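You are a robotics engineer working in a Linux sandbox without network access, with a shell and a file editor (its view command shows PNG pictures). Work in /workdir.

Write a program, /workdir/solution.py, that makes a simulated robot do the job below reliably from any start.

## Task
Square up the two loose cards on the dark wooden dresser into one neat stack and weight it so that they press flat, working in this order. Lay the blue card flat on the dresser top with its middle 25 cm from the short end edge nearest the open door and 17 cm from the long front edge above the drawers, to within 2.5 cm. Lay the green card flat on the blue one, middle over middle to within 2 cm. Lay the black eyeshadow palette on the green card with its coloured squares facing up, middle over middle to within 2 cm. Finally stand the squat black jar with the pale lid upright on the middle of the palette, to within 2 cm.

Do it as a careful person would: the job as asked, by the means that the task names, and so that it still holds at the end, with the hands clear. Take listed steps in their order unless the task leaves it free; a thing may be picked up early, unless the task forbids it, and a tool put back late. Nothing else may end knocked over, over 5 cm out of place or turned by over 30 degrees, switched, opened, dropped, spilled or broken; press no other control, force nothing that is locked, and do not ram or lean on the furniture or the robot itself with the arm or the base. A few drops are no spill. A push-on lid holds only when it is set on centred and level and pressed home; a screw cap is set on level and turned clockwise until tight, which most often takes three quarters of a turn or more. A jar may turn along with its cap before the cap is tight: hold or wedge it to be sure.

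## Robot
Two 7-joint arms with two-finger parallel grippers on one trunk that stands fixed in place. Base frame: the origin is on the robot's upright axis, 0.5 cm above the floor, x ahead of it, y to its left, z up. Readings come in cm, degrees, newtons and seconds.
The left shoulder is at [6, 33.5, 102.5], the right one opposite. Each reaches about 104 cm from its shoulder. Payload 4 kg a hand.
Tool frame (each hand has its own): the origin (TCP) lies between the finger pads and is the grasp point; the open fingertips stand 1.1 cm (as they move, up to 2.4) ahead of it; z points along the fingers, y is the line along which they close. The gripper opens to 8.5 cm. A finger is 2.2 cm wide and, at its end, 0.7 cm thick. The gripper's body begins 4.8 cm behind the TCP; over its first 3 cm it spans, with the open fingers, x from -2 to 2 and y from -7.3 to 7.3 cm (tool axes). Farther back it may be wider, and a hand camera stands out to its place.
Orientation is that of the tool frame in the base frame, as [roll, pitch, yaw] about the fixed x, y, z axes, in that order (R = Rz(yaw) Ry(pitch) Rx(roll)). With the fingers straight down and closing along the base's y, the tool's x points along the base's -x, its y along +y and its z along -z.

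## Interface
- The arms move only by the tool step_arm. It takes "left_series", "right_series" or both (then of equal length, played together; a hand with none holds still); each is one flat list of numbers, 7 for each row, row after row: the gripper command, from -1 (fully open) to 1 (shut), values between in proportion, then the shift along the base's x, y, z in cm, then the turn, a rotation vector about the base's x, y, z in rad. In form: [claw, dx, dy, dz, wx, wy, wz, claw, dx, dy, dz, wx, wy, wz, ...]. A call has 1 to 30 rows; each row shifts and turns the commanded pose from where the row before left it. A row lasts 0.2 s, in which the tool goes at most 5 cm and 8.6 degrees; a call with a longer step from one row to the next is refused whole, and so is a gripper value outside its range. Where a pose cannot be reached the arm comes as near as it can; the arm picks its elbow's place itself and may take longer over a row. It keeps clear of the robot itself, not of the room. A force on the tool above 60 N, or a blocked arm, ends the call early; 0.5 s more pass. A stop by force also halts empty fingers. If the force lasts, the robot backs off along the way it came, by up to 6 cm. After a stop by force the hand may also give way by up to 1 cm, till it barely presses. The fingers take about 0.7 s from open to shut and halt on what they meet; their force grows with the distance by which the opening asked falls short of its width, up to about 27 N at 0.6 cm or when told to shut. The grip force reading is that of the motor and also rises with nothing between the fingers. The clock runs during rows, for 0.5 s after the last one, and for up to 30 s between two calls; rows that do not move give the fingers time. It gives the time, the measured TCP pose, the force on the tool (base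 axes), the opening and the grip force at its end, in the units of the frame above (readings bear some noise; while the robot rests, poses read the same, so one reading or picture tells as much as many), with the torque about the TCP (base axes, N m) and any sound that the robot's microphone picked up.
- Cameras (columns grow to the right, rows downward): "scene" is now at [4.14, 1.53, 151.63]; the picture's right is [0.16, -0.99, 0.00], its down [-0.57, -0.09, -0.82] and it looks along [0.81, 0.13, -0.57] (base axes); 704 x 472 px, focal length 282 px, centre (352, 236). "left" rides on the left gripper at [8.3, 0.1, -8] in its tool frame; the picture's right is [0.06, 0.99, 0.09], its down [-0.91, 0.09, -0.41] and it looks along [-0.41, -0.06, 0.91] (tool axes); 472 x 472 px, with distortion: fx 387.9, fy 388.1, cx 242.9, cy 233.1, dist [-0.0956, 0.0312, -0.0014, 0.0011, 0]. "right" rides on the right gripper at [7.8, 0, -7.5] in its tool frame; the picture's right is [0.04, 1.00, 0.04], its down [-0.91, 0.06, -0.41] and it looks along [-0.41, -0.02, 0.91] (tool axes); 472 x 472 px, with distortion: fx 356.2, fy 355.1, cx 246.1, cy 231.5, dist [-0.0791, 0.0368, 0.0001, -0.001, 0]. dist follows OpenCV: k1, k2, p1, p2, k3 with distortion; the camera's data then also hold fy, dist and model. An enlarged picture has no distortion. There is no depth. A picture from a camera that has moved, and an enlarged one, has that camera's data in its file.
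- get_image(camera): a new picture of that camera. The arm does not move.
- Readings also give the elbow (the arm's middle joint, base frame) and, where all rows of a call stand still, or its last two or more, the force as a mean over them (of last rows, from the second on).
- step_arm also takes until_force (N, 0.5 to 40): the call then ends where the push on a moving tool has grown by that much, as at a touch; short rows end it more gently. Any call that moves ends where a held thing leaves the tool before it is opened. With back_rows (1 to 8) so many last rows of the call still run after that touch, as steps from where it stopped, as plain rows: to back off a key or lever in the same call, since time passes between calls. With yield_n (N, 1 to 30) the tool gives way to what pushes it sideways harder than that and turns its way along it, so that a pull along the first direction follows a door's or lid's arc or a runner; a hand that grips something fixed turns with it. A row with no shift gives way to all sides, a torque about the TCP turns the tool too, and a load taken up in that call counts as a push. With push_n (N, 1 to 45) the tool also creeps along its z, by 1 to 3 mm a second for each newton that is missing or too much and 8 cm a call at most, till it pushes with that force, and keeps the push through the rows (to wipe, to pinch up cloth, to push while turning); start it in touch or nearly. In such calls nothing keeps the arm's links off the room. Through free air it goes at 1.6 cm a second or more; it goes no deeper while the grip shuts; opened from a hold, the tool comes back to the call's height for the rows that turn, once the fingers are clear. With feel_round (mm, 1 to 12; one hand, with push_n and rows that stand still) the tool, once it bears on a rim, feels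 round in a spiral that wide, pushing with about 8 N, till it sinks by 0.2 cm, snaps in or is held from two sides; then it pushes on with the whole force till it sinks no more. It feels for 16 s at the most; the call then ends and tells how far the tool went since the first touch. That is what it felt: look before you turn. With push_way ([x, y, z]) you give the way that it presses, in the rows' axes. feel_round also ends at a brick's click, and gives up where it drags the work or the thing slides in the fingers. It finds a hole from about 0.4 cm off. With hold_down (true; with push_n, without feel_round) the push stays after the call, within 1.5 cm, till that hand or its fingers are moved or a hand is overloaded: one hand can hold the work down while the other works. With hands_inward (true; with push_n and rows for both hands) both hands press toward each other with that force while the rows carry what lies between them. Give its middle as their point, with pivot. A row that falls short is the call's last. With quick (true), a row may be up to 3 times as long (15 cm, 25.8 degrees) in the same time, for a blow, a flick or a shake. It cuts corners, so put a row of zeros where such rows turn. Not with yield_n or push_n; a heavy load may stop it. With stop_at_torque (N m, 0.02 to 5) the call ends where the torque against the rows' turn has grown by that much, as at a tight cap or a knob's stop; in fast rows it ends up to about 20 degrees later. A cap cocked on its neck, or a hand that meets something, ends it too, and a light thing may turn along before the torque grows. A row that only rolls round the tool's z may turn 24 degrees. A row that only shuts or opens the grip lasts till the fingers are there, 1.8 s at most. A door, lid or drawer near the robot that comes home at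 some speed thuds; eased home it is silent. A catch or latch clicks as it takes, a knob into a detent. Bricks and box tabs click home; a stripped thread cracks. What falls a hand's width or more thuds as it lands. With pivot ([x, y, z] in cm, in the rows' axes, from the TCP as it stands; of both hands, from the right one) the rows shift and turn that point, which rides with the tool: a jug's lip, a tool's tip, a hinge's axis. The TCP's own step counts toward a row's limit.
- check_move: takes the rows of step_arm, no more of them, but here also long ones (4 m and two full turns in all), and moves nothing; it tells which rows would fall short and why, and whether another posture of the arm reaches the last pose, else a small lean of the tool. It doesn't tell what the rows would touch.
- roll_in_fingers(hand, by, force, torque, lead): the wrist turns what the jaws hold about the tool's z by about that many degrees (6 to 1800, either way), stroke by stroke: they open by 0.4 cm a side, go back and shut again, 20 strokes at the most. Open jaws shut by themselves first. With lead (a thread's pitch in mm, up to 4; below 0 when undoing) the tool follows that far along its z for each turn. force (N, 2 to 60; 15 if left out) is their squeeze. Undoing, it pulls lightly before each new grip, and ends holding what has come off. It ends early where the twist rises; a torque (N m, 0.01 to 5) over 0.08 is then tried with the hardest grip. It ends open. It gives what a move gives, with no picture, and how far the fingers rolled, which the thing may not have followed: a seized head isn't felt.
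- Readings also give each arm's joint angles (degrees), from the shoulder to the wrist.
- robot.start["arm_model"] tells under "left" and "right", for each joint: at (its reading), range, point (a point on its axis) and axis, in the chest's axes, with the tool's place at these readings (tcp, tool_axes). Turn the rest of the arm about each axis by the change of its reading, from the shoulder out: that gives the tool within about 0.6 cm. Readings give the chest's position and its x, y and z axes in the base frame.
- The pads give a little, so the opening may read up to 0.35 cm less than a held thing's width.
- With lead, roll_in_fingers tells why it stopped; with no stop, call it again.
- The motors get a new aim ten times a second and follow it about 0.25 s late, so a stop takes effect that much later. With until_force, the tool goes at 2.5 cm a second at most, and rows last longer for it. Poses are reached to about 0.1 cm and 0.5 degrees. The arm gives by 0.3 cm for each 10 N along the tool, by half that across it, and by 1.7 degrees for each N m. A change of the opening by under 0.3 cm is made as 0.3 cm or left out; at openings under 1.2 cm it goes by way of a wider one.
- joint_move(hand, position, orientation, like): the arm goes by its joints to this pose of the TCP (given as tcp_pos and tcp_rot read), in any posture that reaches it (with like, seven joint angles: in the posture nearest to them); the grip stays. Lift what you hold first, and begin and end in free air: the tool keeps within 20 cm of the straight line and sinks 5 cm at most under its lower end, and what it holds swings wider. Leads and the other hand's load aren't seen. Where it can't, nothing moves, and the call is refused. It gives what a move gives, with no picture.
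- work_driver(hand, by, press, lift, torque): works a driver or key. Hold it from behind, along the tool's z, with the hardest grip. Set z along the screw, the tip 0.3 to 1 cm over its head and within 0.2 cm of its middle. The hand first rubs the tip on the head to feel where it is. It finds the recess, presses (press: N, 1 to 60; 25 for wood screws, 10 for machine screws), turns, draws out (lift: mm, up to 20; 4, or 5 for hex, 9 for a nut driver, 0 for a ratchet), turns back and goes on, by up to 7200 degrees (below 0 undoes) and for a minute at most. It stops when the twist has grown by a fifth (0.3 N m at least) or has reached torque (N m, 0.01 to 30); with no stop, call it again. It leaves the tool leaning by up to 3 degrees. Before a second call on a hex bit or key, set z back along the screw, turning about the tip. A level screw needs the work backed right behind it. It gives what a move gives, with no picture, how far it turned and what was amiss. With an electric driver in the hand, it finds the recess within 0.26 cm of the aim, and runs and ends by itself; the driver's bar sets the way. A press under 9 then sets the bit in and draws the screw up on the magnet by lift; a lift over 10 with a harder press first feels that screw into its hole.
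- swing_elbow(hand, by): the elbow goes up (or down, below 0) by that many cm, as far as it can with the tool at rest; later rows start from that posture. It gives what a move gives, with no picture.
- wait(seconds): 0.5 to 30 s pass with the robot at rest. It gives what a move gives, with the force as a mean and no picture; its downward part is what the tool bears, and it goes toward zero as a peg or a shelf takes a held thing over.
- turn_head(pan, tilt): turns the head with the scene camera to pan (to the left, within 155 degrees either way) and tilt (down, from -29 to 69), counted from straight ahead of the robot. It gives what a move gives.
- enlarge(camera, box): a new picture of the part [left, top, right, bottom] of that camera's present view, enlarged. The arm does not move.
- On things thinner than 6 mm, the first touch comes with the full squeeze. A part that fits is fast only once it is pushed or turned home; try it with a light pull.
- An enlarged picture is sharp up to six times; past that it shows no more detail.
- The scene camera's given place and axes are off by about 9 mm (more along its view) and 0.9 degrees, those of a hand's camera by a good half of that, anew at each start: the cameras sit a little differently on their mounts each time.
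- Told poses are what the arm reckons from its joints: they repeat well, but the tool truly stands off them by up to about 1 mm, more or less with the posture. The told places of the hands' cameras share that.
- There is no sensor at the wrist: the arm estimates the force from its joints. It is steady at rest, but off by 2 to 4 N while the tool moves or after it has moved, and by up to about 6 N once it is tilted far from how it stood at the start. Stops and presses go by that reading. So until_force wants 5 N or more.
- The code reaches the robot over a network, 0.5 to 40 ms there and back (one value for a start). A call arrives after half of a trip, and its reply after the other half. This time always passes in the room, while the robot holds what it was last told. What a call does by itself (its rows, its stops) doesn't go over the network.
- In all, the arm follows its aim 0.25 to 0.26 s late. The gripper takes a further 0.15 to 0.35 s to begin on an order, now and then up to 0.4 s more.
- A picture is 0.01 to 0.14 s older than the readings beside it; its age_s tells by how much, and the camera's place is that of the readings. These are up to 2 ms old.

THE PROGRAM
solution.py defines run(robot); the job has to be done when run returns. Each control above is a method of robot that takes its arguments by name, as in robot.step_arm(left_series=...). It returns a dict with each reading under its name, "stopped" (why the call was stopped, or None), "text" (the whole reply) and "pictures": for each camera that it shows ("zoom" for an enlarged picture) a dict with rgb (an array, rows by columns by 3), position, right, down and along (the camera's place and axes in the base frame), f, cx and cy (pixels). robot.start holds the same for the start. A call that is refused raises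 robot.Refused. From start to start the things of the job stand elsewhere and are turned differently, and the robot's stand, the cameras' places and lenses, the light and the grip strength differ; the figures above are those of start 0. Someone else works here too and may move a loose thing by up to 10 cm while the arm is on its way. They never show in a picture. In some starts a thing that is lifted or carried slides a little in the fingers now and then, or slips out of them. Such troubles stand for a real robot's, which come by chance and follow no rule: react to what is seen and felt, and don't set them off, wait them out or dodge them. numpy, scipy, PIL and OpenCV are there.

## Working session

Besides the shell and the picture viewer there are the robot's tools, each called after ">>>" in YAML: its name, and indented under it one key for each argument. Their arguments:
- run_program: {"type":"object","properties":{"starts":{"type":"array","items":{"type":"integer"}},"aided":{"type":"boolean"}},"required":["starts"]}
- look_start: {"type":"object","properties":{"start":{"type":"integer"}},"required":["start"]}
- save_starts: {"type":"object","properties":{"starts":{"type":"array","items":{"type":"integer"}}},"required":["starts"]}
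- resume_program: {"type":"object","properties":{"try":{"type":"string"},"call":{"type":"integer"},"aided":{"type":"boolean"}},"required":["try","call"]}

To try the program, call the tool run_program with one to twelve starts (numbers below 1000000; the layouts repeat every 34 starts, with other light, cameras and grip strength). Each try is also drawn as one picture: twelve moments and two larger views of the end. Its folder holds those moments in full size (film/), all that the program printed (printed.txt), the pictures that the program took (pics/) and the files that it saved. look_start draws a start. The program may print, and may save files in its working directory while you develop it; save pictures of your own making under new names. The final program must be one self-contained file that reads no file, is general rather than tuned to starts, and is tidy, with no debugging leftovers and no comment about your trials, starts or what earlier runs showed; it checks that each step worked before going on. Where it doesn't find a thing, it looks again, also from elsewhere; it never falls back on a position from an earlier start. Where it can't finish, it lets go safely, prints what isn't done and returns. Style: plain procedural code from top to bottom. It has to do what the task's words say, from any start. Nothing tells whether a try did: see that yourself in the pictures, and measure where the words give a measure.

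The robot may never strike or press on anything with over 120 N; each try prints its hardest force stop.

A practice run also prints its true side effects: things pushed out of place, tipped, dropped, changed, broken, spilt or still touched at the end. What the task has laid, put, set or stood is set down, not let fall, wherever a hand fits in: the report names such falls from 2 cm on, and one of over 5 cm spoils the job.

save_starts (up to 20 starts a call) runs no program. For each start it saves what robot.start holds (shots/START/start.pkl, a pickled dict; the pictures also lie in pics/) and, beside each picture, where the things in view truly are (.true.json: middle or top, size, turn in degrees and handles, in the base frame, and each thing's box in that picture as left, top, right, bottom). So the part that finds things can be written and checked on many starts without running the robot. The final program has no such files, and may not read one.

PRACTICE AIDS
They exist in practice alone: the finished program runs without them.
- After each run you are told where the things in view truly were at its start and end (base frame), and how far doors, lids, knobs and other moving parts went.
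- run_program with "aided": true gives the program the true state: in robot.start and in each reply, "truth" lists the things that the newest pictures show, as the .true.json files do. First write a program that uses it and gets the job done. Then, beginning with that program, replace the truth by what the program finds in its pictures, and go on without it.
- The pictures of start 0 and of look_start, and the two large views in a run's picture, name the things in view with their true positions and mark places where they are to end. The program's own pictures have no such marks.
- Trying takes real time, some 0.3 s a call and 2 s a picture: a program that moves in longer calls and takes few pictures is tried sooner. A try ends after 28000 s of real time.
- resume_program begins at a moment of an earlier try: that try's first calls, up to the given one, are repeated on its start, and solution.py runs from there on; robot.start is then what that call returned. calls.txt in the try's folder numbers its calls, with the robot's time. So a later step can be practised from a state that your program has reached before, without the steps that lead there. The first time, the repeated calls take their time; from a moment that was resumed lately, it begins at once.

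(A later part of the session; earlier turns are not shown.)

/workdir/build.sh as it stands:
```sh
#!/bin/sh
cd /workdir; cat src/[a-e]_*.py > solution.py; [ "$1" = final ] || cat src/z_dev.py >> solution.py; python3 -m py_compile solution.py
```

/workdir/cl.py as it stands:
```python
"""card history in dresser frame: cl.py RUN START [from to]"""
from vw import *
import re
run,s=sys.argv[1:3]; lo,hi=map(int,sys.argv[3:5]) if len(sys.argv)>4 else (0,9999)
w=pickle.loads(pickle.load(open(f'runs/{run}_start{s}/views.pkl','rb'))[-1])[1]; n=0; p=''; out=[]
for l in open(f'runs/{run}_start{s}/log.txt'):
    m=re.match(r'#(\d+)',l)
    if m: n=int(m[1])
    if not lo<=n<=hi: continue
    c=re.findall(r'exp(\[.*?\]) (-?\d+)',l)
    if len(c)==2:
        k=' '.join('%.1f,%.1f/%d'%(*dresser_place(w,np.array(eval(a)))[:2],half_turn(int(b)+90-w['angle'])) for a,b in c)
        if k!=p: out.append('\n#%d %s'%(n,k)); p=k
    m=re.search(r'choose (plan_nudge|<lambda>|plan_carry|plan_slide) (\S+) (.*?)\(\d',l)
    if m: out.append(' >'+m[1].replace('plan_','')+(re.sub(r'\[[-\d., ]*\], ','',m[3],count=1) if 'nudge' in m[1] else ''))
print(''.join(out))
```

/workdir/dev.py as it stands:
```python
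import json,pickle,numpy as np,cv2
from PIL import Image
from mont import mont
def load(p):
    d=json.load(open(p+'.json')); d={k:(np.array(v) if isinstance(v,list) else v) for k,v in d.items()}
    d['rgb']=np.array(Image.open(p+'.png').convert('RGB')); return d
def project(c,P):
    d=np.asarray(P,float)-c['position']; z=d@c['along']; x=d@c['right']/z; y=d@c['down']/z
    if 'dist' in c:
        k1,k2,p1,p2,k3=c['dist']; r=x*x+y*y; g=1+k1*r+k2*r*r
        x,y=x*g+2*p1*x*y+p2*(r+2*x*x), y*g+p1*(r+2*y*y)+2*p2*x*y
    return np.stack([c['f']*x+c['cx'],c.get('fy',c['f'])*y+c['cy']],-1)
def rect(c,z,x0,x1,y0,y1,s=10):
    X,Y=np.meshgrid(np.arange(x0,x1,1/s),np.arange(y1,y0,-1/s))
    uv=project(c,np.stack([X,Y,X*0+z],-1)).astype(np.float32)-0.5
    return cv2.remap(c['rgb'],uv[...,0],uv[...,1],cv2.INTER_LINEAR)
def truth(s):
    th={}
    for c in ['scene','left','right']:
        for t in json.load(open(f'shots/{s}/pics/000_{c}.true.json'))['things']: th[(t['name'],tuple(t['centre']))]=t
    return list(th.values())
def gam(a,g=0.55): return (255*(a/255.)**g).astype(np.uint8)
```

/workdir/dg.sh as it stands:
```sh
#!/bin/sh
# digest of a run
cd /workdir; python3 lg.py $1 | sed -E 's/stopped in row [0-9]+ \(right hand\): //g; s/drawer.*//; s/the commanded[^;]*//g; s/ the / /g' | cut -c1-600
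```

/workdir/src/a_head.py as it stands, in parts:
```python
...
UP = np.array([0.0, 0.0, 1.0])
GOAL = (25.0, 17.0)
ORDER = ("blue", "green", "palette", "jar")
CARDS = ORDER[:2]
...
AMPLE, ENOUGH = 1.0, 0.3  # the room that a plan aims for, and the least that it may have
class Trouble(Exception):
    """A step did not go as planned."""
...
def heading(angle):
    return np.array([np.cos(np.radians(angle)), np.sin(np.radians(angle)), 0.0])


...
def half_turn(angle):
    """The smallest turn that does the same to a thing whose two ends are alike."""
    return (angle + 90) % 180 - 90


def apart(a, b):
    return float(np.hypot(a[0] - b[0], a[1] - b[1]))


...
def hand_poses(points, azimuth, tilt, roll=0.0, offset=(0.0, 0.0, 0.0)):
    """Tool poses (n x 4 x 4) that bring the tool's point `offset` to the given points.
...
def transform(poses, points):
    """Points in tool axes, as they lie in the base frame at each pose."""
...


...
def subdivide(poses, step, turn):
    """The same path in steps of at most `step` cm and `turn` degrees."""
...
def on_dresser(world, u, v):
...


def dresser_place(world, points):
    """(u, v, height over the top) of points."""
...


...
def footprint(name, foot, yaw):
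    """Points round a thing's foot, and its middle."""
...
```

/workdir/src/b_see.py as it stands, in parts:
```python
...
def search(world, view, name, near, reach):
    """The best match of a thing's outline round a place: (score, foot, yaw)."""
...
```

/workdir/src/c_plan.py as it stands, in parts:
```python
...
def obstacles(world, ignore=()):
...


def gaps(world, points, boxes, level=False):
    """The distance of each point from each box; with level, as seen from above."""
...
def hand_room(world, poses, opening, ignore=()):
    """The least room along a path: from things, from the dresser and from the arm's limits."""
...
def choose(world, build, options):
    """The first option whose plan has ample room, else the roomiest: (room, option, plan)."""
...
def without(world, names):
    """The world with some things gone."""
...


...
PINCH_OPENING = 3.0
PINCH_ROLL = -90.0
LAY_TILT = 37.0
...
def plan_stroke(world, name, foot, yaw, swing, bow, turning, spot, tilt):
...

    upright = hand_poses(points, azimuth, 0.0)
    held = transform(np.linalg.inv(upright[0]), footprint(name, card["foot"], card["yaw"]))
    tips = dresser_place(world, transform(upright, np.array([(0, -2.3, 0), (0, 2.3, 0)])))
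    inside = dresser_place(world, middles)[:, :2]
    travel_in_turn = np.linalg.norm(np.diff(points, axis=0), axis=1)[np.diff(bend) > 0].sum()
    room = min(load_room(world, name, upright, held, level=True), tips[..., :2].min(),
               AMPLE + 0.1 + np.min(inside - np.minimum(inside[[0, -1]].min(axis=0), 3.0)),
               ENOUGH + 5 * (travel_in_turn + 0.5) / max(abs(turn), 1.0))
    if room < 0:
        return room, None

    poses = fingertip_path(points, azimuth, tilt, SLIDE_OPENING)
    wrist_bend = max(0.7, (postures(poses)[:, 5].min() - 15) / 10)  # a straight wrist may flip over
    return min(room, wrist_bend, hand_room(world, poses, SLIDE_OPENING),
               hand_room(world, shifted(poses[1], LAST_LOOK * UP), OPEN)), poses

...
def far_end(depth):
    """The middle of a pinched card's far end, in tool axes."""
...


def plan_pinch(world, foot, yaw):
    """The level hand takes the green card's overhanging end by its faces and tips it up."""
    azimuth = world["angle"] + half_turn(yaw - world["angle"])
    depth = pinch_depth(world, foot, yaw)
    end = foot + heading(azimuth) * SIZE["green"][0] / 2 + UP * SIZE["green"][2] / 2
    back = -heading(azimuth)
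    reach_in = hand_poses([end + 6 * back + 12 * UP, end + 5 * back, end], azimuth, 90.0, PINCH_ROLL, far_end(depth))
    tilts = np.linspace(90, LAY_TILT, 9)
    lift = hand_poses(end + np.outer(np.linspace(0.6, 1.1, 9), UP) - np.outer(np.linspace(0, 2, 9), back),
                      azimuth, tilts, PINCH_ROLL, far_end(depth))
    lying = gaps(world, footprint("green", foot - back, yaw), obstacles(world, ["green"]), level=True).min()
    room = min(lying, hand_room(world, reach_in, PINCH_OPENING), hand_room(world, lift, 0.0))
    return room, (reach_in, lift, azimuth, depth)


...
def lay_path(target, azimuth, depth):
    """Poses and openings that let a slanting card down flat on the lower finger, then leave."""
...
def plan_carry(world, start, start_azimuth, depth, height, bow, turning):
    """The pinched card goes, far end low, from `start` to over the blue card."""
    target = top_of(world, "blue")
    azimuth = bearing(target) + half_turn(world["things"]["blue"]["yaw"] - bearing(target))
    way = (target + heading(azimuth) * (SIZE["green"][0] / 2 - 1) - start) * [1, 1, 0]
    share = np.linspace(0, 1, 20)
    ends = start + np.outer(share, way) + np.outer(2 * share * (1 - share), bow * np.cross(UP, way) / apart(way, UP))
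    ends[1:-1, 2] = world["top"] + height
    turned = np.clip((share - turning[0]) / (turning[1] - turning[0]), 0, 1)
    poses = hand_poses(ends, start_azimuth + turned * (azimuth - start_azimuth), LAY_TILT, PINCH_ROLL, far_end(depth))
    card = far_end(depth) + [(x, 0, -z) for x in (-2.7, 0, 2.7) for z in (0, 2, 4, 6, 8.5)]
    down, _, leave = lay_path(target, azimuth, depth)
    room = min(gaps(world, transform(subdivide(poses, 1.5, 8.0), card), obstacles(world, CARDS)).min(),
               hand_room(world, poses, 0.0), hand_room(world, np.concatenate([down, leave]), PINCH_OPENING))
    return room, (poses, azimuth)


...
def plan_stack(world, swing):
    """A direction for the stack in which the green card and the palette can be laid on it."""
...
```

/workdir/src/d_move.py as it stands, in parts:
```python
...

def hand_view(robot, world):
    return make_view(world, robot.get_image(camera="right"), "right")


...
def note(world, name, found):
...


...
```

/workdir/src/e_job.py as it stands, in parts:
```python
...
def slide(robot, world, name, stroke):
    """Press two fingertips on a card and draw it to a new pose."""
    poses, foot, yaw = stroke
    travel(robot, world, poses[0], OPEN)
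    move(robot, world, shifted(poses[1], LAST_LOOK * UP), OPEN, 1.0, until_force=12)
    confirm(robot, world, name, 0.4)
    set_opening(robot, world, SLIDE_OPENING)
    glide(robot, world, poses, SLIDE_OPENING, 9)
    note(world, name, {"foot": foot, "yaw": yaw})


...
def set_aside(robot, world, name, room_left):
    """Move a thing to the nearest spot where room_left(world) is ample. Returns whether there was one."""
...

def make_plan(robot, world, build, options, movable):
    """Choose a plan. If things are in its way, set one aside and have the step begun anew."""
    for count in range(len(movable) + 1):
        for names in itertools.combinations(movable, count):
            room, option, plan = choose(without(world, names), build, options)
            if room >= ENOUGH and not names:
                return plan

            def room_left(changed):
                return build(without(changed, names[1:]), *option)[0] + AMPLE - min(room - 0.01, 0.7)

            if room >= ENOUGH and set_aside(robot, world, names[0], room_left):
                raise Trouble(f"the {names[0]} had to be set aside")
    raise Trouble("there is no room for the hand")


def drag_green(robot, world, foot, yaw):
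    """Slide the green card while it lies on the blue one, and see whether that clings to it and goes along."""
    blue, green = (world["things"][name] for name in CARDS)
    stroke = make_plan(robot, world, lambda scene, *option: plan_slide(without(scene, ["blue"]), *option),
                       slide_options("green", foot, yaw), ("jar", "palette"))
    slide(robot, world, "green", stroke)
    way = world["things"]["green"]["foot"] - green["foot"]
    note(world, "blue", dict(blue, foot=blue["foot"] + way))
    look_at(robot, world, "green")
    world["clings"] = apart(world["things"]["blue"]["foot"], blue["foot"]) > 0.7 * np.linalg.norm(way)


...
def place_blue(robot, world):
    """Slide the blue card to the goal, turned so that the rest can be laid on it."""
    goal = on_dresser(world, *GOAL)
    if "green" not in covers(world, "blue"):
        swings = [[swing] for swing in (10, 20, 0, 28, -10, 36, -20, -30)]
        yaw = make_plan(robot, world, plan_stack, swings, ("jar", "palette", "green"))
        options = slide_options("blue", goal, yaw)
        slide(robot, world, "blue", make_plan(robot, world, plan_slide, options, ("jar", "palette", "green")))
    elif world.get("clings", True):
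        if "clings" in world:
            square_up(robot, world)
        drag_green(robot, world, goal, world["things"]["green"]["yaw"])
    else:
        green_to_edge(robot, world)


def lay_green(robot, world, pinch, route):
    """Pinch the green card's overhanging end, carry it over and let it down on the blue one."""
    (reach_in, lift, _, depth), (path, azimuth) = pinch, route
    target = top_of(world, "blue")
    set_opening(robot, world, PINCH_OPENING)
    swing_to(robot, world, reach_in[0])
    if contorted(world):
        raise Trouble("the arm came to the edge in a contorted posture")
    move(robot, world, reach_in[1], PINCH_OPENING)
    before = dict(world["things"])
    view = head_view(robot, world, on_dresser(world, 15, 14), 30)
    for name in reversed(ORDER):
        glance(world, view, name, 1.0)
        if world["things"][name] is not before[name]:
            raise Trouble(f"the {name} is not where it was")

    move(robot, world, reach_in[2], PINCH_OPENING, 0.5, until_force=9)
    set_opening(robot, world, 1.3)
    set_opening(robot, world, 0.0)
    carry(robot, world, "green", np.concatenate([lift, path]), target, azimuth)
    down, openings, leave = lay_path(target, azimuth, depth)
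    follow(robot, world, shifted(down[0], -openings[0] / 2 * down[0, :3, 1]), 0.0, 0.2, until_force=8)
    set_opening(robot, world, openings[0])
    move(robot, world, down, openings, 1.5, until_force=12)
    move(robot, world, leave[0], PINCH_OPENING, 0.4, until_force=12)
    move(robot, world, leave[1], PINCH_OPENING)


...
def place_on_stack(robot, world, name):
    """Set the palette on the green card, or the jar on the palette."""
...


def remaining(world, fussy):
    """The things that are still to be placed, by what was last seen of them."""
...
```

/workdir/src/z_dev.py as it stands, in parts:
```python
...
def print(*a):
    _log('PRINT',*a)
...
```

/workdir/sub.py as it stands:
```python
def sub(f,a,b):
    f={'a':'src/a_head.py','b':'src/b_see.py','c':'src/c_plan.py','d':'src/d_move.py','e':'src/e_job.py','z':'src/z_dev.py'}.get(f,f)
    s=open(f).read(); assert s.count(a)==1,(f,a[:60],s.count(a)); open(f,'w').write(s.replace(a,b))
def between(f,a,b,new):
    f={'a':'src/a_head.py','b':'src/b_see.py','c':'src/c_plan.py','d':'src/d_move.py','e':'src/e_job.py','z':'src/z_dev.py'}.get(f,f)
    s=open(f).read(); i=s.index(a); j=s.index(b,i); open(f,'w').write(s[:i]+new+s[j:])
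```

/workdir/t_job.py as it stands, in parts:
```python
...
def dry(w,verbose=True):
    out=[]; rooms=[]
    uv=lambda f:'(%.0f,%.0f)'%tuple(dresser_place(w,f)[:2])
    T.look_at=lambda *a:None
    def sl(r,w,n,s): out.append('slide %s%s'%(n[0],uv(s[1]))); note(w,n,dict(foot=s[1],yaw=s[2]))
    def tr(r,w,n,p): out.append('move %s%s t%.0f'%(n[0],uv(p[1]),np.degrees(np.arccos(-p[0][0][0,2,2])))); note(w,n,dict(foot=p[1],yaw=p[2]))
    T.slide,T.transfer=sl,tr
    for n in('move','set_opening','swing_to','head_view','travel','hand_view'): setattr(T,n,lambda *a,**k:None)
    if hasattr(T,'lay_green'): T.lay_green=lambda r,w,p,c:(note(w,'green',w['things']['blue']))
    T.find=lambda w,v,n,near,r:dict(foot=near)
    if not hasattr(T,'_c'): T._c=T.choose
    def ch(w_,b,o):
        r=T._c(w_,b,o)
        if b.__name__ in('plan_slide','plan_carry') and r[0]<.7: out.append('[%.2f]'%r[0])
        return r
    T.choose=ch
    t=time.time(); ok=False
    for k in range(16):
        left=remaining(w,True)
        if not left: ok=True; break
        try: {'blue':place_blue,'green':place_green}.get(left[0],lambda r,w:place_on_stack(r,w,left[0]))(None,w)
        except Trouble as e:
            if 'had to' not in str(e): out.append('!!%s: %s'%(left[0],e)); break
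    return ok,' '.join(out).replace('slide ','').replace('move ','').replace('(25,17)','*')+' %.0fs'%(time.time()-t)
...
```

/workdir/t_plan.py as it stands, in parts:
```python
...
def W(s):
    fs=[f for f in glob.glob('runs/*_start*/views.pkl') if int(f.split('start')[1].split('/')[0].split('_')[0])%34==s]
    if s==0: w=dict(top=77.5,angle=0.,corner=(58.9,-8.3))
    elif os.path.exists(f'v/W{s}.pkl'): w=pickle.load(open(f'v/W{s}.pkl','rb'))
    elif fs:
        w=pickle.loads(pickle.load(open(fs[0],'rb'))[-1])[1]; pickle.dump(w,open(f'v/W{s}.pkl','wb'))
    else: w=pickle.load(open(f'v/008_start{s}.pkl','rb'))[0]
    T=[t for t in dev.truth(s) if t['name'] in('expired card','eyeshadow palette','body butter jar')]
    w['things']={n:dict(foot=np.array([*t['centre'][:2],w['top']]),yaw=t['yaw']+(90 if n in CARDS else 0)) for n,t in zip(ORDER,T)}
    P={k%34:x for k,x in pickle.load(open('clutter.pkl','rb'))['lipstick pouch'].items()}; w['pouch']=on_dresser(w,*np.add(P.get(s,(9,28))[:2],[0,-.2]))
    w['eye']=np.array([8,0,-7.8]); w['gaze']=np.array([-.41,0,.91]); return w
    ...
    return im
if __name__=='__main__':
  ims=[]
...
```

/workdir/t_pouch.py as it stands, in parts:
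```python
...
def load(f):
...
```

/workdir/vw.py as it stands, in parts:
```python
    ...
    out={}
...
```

```bash
cd /workdir && python3 - <<'E'
from sub import *
sub('c','def plan_pinch(','''def card_room(world, poses, depth):
    """The least room of a pinched card along a path."""
    card = far_end(depth) + [(x, 0, -z) for x in (-2.7, 0, 2.7) for z in (0, 2, 4, 6, 8.5)]
    return gaps(world, transform(subdivide(poses, 1.5, 8.0), card), obstacles(world, CARDS)).min()


def plan_pinch(''')
between('c','    tilts = np.linspace(90, LAY_TILT, 9)','    return room, (reach_in','''    onward = on_dresser(world, *GOAL) - end
    ends = np.linspace(end + 0.6 * UP, end + 1.1 * UP + 2 * onward / np.linalg.norm(onward), 9)
    lift = hand_poses(ends, azimuth, np.linspace(90, LAY_TILT, 9), PINCH_ROLL, far_end(depth))
    room = min(card_room(world, lift, depth) - 0.3, hand_room(world, reach_in, PINCH_OPENING),
               hand_room(world, lift, 0.0))
''')
between('c','    card = far_end(depth) + [(x, 0, -z) for x in (-2.7, 0, 2.7) for z in (0, 2, 4, 6, 8.5)]\n    down','    return room, (poses, azimuth)','''    down, _, leave = lay_path(target, azimuth, depth)
    room = min(card_room(world, poses, depth), hand_room(world, poses, 0.0),
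               hand_room(world, np.concatenate([down, leave]), PINCH_OPENING))
''')
between('e','def make_plan(','def drag_green(','''def make_plan(robot, world, build, options, movable):
    """Choose a plan. If things are in its way, set one aside and have the step begun anew."""
    room_now, _, plan = choose(world, build, options)
    groups = [names for count in (1, 2, 3) for names in itertools.combinations(movable, count)]
    for names in groups if room_now < ENOUGH else []:
        room, option, _ = choose(without(world, names), build, options)

        def room_left(changed):
            return build(without(changed, names[1:]), *option)[0] + AMPLE - min(room - 0.01, 0.7)

        if room >= ENOUGH and set_aside(robot, world, names[0], room_left):
            raise Trouble(f"the {names[0]} had to be set aside")
    if room_now <= 0 or plan is None:
        raise Trouble("there is no room for the hand")
    return plan


''')
E
cat > dist.py <<'E'
import sys; sys.path.insert(0,'/workdir')
from t_plan import *
import re
for f in sorted(glob.glob('runs/0[123]*/log.txt')):
    L=open(f).read().splitlines()
    if len(L)<60 or not os.path.exists(f[:-7]+'views.pkl'): continue
    w=None; last=None; touched=False; out=[]
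    for l in L:
        if 'push_n' in l or re.search(r' w \S+ \d\d+\.',l): touched=True
        m=re.findall(r'(exp|eye|bod)\[(\S+), (\S+), (\S+)\] (-?\d+)',l)
        if len(m)==4:
            cur=np.array([x[1:] for x in m],float)
            if last is not None and not touched:
                for k in range(4):
                    if apart(cur[k],last[k])>0.8:
                        w=w or pickle.loads(pickle.load(open(f[:-7]+'views.pkl','rb'))[-1])[1]
                        out.append('%s %s>%s t%d'%('bgpj'[k],*('%.0f,%.0f'%tuple(dresser_place(w,x[k,:3])[:2]) for x in (last,cur)),cur[k,3]-last[k,3]))
            last=cur; touched=False
    if out: print(f[5:-8].replace('_start','/'),*out,end=' | ')
E
python3 dist.py
```

```text
016/11 b 5,13>10,14 t-1 | 016/48 b 6,15>9,16 t0 | 017/46 b 6,15>16,16 t0 | 018/35 p 33,5>41,10 t-1 | 019/16 g 2,20>3,20 t5 | 019/19 p 35,11>44,8 t0 | 020/24 b 5,15>11,13 t-1 | 020/31 p 31,11>27,16 t1 p 32,11>35,9 t-6 | 020/33 b 5,16>10,16 t0 | 024/31 p 33,10>35,8 t-10 | 025/53 b 6,14>5,12 t0 | 025/64 g 6,24>8,17 t-1 | 029/83 g 6,24>8,19 t1 | 032/155 b 6,14>7,14 t0 b 7,14>12,15 t0 | 036/161 b 5,16>7,14 t0 | 036/166 b 4,16>12,16 t0 | 036/168 b 6,15>12,14 t0 | 036/185 p 32,17>34,10 t0 | 
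```

```bash
cd /workdir && cat > t_mc.py <<'E'
"""t_mc.py FROM TO : dry runs with noise and a disturber; prints the failures and saves them in mc/"""
import t_plan as T
from t_plan import *
os.makedirs('mc',exist_ok=True)
def dry(seed):
    R=np.random.default_rng(seed); w=W(seed%34); out=[]
    w['pouch']=w['pouch']+np.append(R.normal(0,.25,2),0)
    uv=lambda f:'(%.0f,%.0f)'%tuple(dresser_place(w,f)[:2])
    nz=lambda s:np.append(R.normal(0,s,2),0)
    victim=[ORDER[R.integers(4)]] if R.random()<.85 else []
    def disturb(n):
        if n not in victim: return
        victim.clear(); t=w['things'][n]
        for k in range(100):
            f=t['foot']+R.uniform(2,10)*heading(R.uniform(0,360)); rim=footprint(n,f,t['yaw'])
            if dresser_place(w,rim)[:,:2].min()>0.5 and gaps(w,rim,obstacles(w,[n]),level=True).min()>0.5:
                note(w,n,dict(foot=f,yaw=t['yaw'])); out.append('D'+n[0]+uv(f)); raise Trouble('had to')
    def sl(r,w,n,s):
        disturb(n); t=w['things'][n]; way=s[1]-t['foot']; L=np.linalg.norm(way)
        out.append(n[0]+uv(s[1])); note(w,n,dict(foot=s[1]-way/max(L,1)*R.uniform(0,.6)+nz(min(.3,.1*L)),yaw=s[2]-half_turn(s[2]-t['yaw'])*R.uniform(0,.2)+R.normal(0,1.5)))
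    def tr(r,w,n,p): disturb(n); out.append(n[0]+uv(p[1])); note(w,n,dict(foot=p[1]+nz(.12),yaw=p[2]+R.normal(0,1)))
    T.slide,T.transfer=sl,tr
    for n in('move','set_opening','swing_to','head_view','travel','hand_view','look_at'): setattr(T,n,lambda *a,**k:None)
    def lay(r,w,p,c): out.append('lay'); note(w,'green',dict(w['things']['blue'],foot=w['things']['blue']['foot']+nz(.2)))
    T.lay_green=lay
    for k in range(22):
        left=remaining(w,True)
        if not left: return True,out
        try: {'blue':place_blue,'green':place_green}.get(left[0],lambda r,w:place_on_stack(r,w,left[0]))(None,w)
        except Exception as e:
            if 'had to' not in str(e): out.append('!!%s: %r'%(left[0],e)); break
    pickle.dump({k:v for k,v in w.items() if k!='head'},open(f'mc/{seed}.pkl','wb')); return False,out
if __name__=='__main__':
    a=list(map(int,sys.argv[1:]))
    for s in (range(*a) if len(a)==2 else a):
        t=time.time(); ok,out=dry(s); print('ok ' if ok else 'BAD',s,' '.join(out).replace('(25,17)','*').replace("Trouble('there is no room for the hand')",''),'%.0fs'%(time.time()-t),flush=True)
E
export OMP_NUM_THREADS=1 OPENBLAS_NUM_THREADS=1; (timeout 1500 python3 t_mc.py 0 68 > /tmp/m1 2>&1 &  timeout 1500 python3 t_mc.py 68 136 > /tmp/m2 2>&1; wait); cat /tmp/m1 /tmp/m2 | grep -c ^ok;  cat /tmp/m1 /tmp/m2 | grep -v ^ok | cut -c1-170
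```

```text
Still running in the background as job /tmp/bash_jobs.1000/b89301154194 (pid 7747).
```

```bash
cat /tmp/bash_jobs.1000/b89301154194/stdout
```

```text
133
```

```bash
cd /workdir && cat /tmp/m1 /tmp/m2 | awk '{print NF, $0}' | sort -rn | head -6 | cut -c1-190; ./build.sh
```

```text
13 ok  99 p(35,8) b(20,17) b* b* g(1,19) g(1,19) lay p* Dj(5,8) j* 17s
13 ok  5 Dp(27,15) p(35,8) b(20,16) b* b* g(1,19) g(1,19) lay p* j* 12s
13 ok  43 j(20,5) b* b* Dg(14,20) g(1,19) g(1,19) lay j(13,6) p* j* 12s
13 ok  21 b* b* b* Dg(9,18) g(5,18) g(1,19) g(1,19) lay p* j* 30s
13 ok  133 p(35,8) b(20,17) b* b* g(1,19) g(1,19) lay p* Dj(7,9) j* 16s
13 ok  107 p(35,8) b(20,16) b* b* Dg(6,18) g(1,19) g(1,19) lay p* j* 13s
```

>>> run_program:
  starts: [165,168]
  aided: true

```text
start 165: the program ran to its end; ended at 812 s after 460 calls; force stops 1, the hardest at 60 N; side effects: none; picture: runs/037_start165/film.png
truly, at the start (base frame, cm): expired card middle [68.1, -4.7, 77.4], turned -145.0 degrees; expired card middle [75.1, 0.6, 77.4], turned -141.0 degrees; eyeshadow palette middle [74.9, -27.1, 78.0], turned -144.0 degrees; body butter jar middle [65.3, -14.2, 80.7], turned -149.0 degrees; lid middle [65.3, -14.2, 83.8], turned -149.0 degrees
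truly, at the end (base frame, cm): expired card middle [82.6, -17.2, 77.4], turned -107.0 degrees; expired card middle [82.6, -17.2, 77.5], turned -107.0 degrees; eyeshadow palette middle [82.7, -17.2, 78.2], turned 163.0 degrees; body butter jar middle [82.6, -17.2, 82.2], turned -172.0 degrees
truly, parts that move: dresser top left drawer slides from 0 (shut) to 306 (open) mm: 0 at the start, 0 to 0 on the way, 0 at the end; dresser middle left drawer slides from 0 (shut) to 306 (open) mm: 0 at the start, 0 to 0 on the way, 0 at the end
Done
goal [ 82.6 -17.5  77.3]

start 168: the program ran to its end; ended at 343 s after 186 calls; force stops 0; side effects: none; picture: runs/037_start168/film.png
truly, at the start (base frame, cm): expired card middle [68.2, -7.5, 78.4], turned -138.0 degrees; expired card middle [73.1, -0.8, 78.4], turned -141.0 degrees; eyeshadow palette middle [84.6, -24.4, 79.0], turned -138.0 degrees; body butter jar middle [64.5, -18.6, 81.7], turned -137.0 degrees; lid middle [64.5, -18.6, 84.8], turned -137.0 degrees; lipstick middle [80.0, 3.6, 83.0], turned -128.0 degrees; lipstick pouch middle [79.3, 3.0, 81.2], turned -128.0 degrees; shower cap middle [86.8, 8.9, 83.0], turned -138.0 degrees; hair tint bowl middle [87.1, 9.0, 81.1], turned -138.0 degrees; body lotion tube middle [89.8, -3.8, 87.6], turned -149.0 degrees
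truly, at the end (base frame, cm): expired card middle [82.4, -20.0, 78.4], turned -75.0 degrees; expired card middle [82.3, -20.2, 78.5], turned -75.0 degrees; eyeshadow palette middle [82.5, -20.1, 79.2], turned -166.0 degrees; body butter jar middle [82.6, -20.2, 83.2], turned -142.0 degrees; lid middle [82.6, -20.2, 86.3], turned -142.0 degrees
truly, parts that move: dresser top left drawer slides from 0 (shut) to 306 (open) mm: 0 at the start, 0 to 0 on the way, 0 at the end; dresser middle left drawer slides from 0 (shut) to 306 (open) mm: 0 at the start, 0 to 0 on the way, 0 at the end
Done
goal [ 82.6 -20.3  78.4]
```

```bash
cd /workdir && ./dg.sh 037
```

```text
165 | #288 green: jar is not where it was.; #359 blue: force on tool passed its limit at 60 N (the r; 
168 | #46 blue: palette had to be set aside.; 
```

```bash
cd /workdir && python3 cl.py 037 165 | cut -c1-60 | paste - - ; python3 lg.py 037 165 357 359 x y | grep '^#' | cut -c1-140; python3 cl.py 036 165 | cut -c1-60 | paste - -
```

```text
	#4 5.9,13.8/-4 6.3,22.6/0 >slide
#33 14.8,15.3/-4 6.3,22.6/0 >slide	#46 23.6,15.7/35 6.3,22.6/0 >slide
#59 24.1,17.1/49 6.3,22.6/0 >slide	#72 24.8,17.2/55 6.3,22.6/0 >slide
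#85 25.0,17.2/56 6.3,22.6/0 >slide	#98 25.0,17.1/57 6.3,22.6/0 >slide
#111 25.1,17.2/57 6.3,22.6/0 >slide	#124 25.0,17.1/57 6.3,22.6/0 >slide >slide
#150 25.0,17.0/57 6.3,22.6/0 >slide	#163 25.0,17.1/57 6.3,22.6/0 >slide
#176 25.1,17.2/57 6.3,22.6/0 >slide	#189 25.1,17.3/58 6.3,22.6/0 >slide >slide >slide >slide
#241 25.1,17.4/58 6.3,22.6/0 >slide	#254 25.1,17.2/59 6.3,22.6/0 >slide
#270 25.1,17.2/59 1.9,21.1/21 >slide	#283 25.1,17.2/59 1.7,21.1/24 >carry >slide
#311 25.4,16.8/48 1.7,21.1/24 >slide	#324 25.0,17.1/40 1.7,21.1/24 >slide
#337 24.7,17.4/35 1.7,21.1/24 >slide	#350 24.7,17.2/35 1.7,21.1/24 >slide
#363 24.8,17.4/35 1.7,21.1/24 >slide	#376 24.8,17.2/33 1.7,21.1/24 >slide
#392 24.8,17.2/33 1.6,21.1/24 >carry	#408 24.8,17.2/33 24.8,17.2/34
#458 24.8,17.2/33 24.8,17.2/33	
#357 step_arm 627.1 3 ['until_force'] [85.31 -17.68 80.9] F [0.1 2.1 -0.5] w 3.8 0.0 q [ 0 74 -46 36 49 60 -13] 
#358 step_arm 630.0 19 ['until_force'] [85.31 -17.68 79.9] F [-0.4 0.9 0.5] w 3.8 0.2 q [ 0 75 -45 36 49 59 -13] stopped in row 11 (right ha
#359 step_arm 631.9 6 ['push_n' 'until_force'] [85.46 -17.75 79.9] F [-0.2 1.1 -0.7] w 3.8 0.4 q [ 0 74 -44 36 48 58 -16] stopped in row 6 (
	#4 5.9,13.8/-4 6.3,22.6/0 >slide
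#33 14.4,15.3/-4 6.3,22.6/0 >slide	#46 23.2,15.7/35 6.3,22.6/0 >slide
#59 24.0,17.0/45 6.3,22.6/0 >slide	#72 32.4,21.6/51 6.3,22.6/0 >slide
#87 25.4,17.2/61 6.3,22.6/0 >slide	#103 25.4,17.2/61 1.7,21.1/22 >carry >carry >carry >carry >c
```

```bash
cd /workdir && python3 - <<'E'
from sub import *
sub('c','ENOUGH + 5 * (travel_in_turn + 0.5) / max(abs(turn), 1.0))','ENOUGH + 6 * travel_in_turn / min(abs(turn) + 18, 4 * abs(turn) + 1))')
s=open('src/c_plan.py').read().rstrip('\n')+'''


def plan_turn(world, swing):
    """Such a direction, which also does if the blue card turns a little less than the hand."""
    room, yaw = plan_stack(world, swing)
    lag = np.clip(half_turn(yaw - world["things"]["blue"]["yaw"]), -7, 7)
    return min(room, plan_stack(world, swing - lag)[0] + 0.1), yaw


'''
open('src/c_plan.py','w').write(s)
sub('e','make_plan(robot, world, plan_stack, swings','make_plan(robot, world, plan_turn, swings')
sub('t_mc.py',"*R.uniform(0,.2)+R.normal(0,1.5)","*R.uniform(0,.35 if L>3 else .6)+R.normal(0,1)")
E
cat /tmp/m1 /tmp/m2 | grep -o ' [jp](' | sort | uniq -c
export OMP_NUM_THREADS=1 OPENBLAS_NUM_THREADS=1; (timeout 1100 python3 t_mc.py 0 34 > /tmp/m1 2>&1 &  timeout 1100 python3 t_mc.py 34 68 > /tmp/m2 2>&1; wait); cat /tmp/m1 /tmp/m2 | grep -c ^ok;  cat /tmp/m1 /tmp/m2 | grep -v ^ok | cut -c1-170; cat /tmp/m1 /tmp/m2 | grep -o ' [jp](' | sort | uniq -c;  cat /tmp/m1 /tmp/m2 | awk '{print NF, $0}' | sort -rn | head -4 | cut -c1-190
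```

```text
     58  j(
     68  p(
Still running in the background as job /tmp/bash_jobs.1000/4e80f3a9d466 (pid 8395).
```

```bash
tail -n +3 /tmp/bash_jobs.1000/4e80f3a9d466/stdout; cd /workdir; ./build.sh
```

```text
68
     36  j(
     41  p(
13 ok  8 Dp(23,15) p(35,8) b(15,16) b* b* g(1,19) g(1,19) lay p* j* 34s
13 ok  5 Dp(27,15) p(35,8) b(20,16) b* b* g(1,19) g(1,19) lay p* j* 12s
13 ok  31 p(35,8) Db(7,13) b(20,16) b* b* g(1,19) g(1,19) lay p* j* 32s
13 ok  2 p(35,8) b(20,17) b* b* Dg(12,16) g(6,18) g(1,19) lay p* j* 16s
```

>>> run_program:
  starts: [165,150]
  aided: true

```text
start 165: the program ran to its end; ended at 284 s after 154 calls; force stops 0; side effects: none; picture: runs/038_start165/film.png
truly, at the start (base frame, cm): expired card middle [68.1, -4.7, 77.4], turned -145.0 degrees; expired card middle [75.1, 0.6, 77.4], turned -141.0 degrees; eyeshadow palette middle [74.9, -27.1, 78.0], turned -144.0 degrees; body butter jar middle [65.3, -14.2, 80.7], turned -149.0 degrees; lid middle [65.3, -14.2, 83.8], turned -149.0 degrees
truly, at the end (base frame, cm): expired card middle [82.5, -17.3, 77.4], turned -77.0 degrees; expired card middle [82.8, -17.4, 77.5], turned -77.0 degrees; eyeshadow palette middle [82.8, -17.4, 78.2], turned -167.0 degrees; body butter jar middle [82.9, -17.4, 82.2], turned -154.0 degrees
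truly, parts that move: dresser top left drawer slides from 0 (shut) to 306 (open) mm: 0 at the start, 0 to 0 on the way, 0 at the end; dresser middle left drawer slides from 0 (shut) to 306 (open) mm: 0 at the start, 0 to 0 on the way, 0 at the end
Done
goal [ 82.7 -17.4  77.4]

start 150: the program ran to its end; ended at 292 s after 144 calls; force stops 0; side effects: none; picture: runs/038_start150/film.png
truly, at the start (base frame, cm): expired card middle [68.5, 10.4, 77.6], turned -131.0 degrees; expired card middle [72.2, 16.3, 77.6], turned -132.0 degrees; eyeshadow palette middle [85.8, -10.6, 78.2], turned -133.0 degrees; body butter jar middle [67.9, -0.8, 80.9], turned -118.0 degrees; lid middle [67.9, -0.8, 84.0], turned -118.0 degrees; lipstick middle [78.7, 21.0, 82.2], turned -104.0 degrees; lipstick pouch middle [78.3, 20.3, 80.4], turned -104.0 degrees; shower cap middle [85.0, 28.4, 82.2], turned -131.0 degrees; hair tint bowl middle [85.3, 28.5, 80.3], turned -131.0 degrees; body lotion tube middle [91.1, 17.8, 86.8], turned -138.0 degrees
truly, at the end (base frame, cm): expired card middle [83.8, -0.7, 77.6], turned -62.0 degrees; expired card middle [83.9, -0.9, 77.7], turned -62.0 degrees; eyeshadow palette middle [84.1, -0.8, 78.4], turned -152.0 degrees; body butter jar middle [84.1, -0.9, 82.4], turned -123.0 degrees
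truly, parts that move: dresser top left drawer slides from 0 (shut) to 306 (open) mm: 0 at the start, 0 to 0 on the way, 0 at the end; dresser middle left drawer slides from 0 (shut) to 306 (open) mm: 0 at the start, 0 to 0 on the way, 0 at the end
Done
goal [84.1 -1.2 77.5]
```

```bash
cd /workdir && ./dg.sh 038; python3 cl.py 038 165 | cut -c1-60 | paste - -;  python3 cl.py 038 150 | cut -c1-60 | paste - -
```

```text
150 | 
165 | #24 blue: blue is not where it was.; 
	#4 5.9,13.8/-4 6.3,22.6/0 >slide
#24 12.1,14.8/-4 6.3,22.6/0	#28 13.9,15.2/-4 6.3,22.6/0 >slide
#44 23.8,15.4/40 6.3,22.6/0 >slide	#57 24.8,17.0/63 6.3,22.6/0 >slide
#73 24.8,17.0/63 1.9,21.1/22 >slide	#86 24.8,17.0/63 1.6,21.1/24 >carry
#102 24.8,17.0/63 25.1,17.1/63	
	#4 5.6,15.4/0 4.5,22.3/0 >slide
#34 19.4,16.6/32 4.5,22.3/0 >slide	#47 24.5,17.1/69 4.5,22.3/0 >slide
#63 24.5,17.1/69 1.8,19.1/23 >slide	#76 24.5,17.1/69 1.5,19.1/24 >carry
#92 24.4,17.1/69 24.7,17.1/69	
```

```bash
cd /workdir && cp solution.py good_038.py; ./build.sh final; wc -l solution.py; awk 'length>120' solution.py | wc -l; grep -n -i -E 'truth|pickle|open\(|debug|trial|start [0-9]|run [0-9]|todo' solution.py; python3 - <<'E'
import ast,re
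s=open('solution.py').read(); t=ast.parse(s)
names=[n.name for n in t.body if isinstance(n,(ast.FunctionDef,ast.ClassDef))]+[x.id for n in t.body if isinstance(n,ast.Assign) for tt in n.targets for x in ast.walk(tt) if isinstance(x,ast.Name)]
print('unused',[n for n in names if len(re.findall(r'\b'+n+r'\b',s))<2])
for f in ast.walk(t):
    if isinstance(f,ast.FunctionDef):
        st={x.id for x in ast.walk(f) if isinstance(x,ast.Name) and isinstance(x.ctx,ast.Store)}|{a.arg for a in f.args.args}
        ld={x.id for x in ast.walk(f) if isinstance(x,ast.Name) and isinstance(x.ctx,ast.Load)}
        if st-ld-{'_'}: print(f.name,st-ld-{'_'})
print('blank runs',len(re.findall(r'\n\n\n\n',s)))
E
grep -n 'print(' solution.py | cut -c1-130
```

```text
1407 solution.py
0
unused ['run']
blank runs 0
181:def footprint(name, foot, yaw):
248:        rim = thing["foot"] + 1.05 * footprint(name, np.zeros(3), thing["yaw"])
639:    held = transform(np.linalg.inv(upright[0]), footprint(name, card["foot"], card["yaw"]))
774:    lying = gaps(world, footprint("green", card["foot"], card["yaw"]), loose_things(world, CARDS), level=True)
813:    held = transform(np.linalg.inv(last[0]), footprint(name, foot, yaw))
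822:    rim = footprint(name, foot, yaw)
841:    room = min(gaps(world, footprint("blue", goal, yaw), obstacles(world, ["blue"]), level=True).min() - 0.5,
1042:    rim = footprint(name, thing["foot"], thing["yaw"])
1208:        if gaps(world, footprint(name, over, yaw), loose_things(world, [name]), level=True).min() > 0.5:
1375:            print(troubles[-1])
1400:            print(f"Looking again: {trouble}.")
1402:        print("Not done: the dresser and its things were not found, so nothing was moved.")
1407:    print(f"Not done: {', '.join(left)} not in place." if left else "Done: the stack is built and weighted.")
```

```bash
cd /workdir && cp solution.py final_a.py
```

```text
(no output)
```

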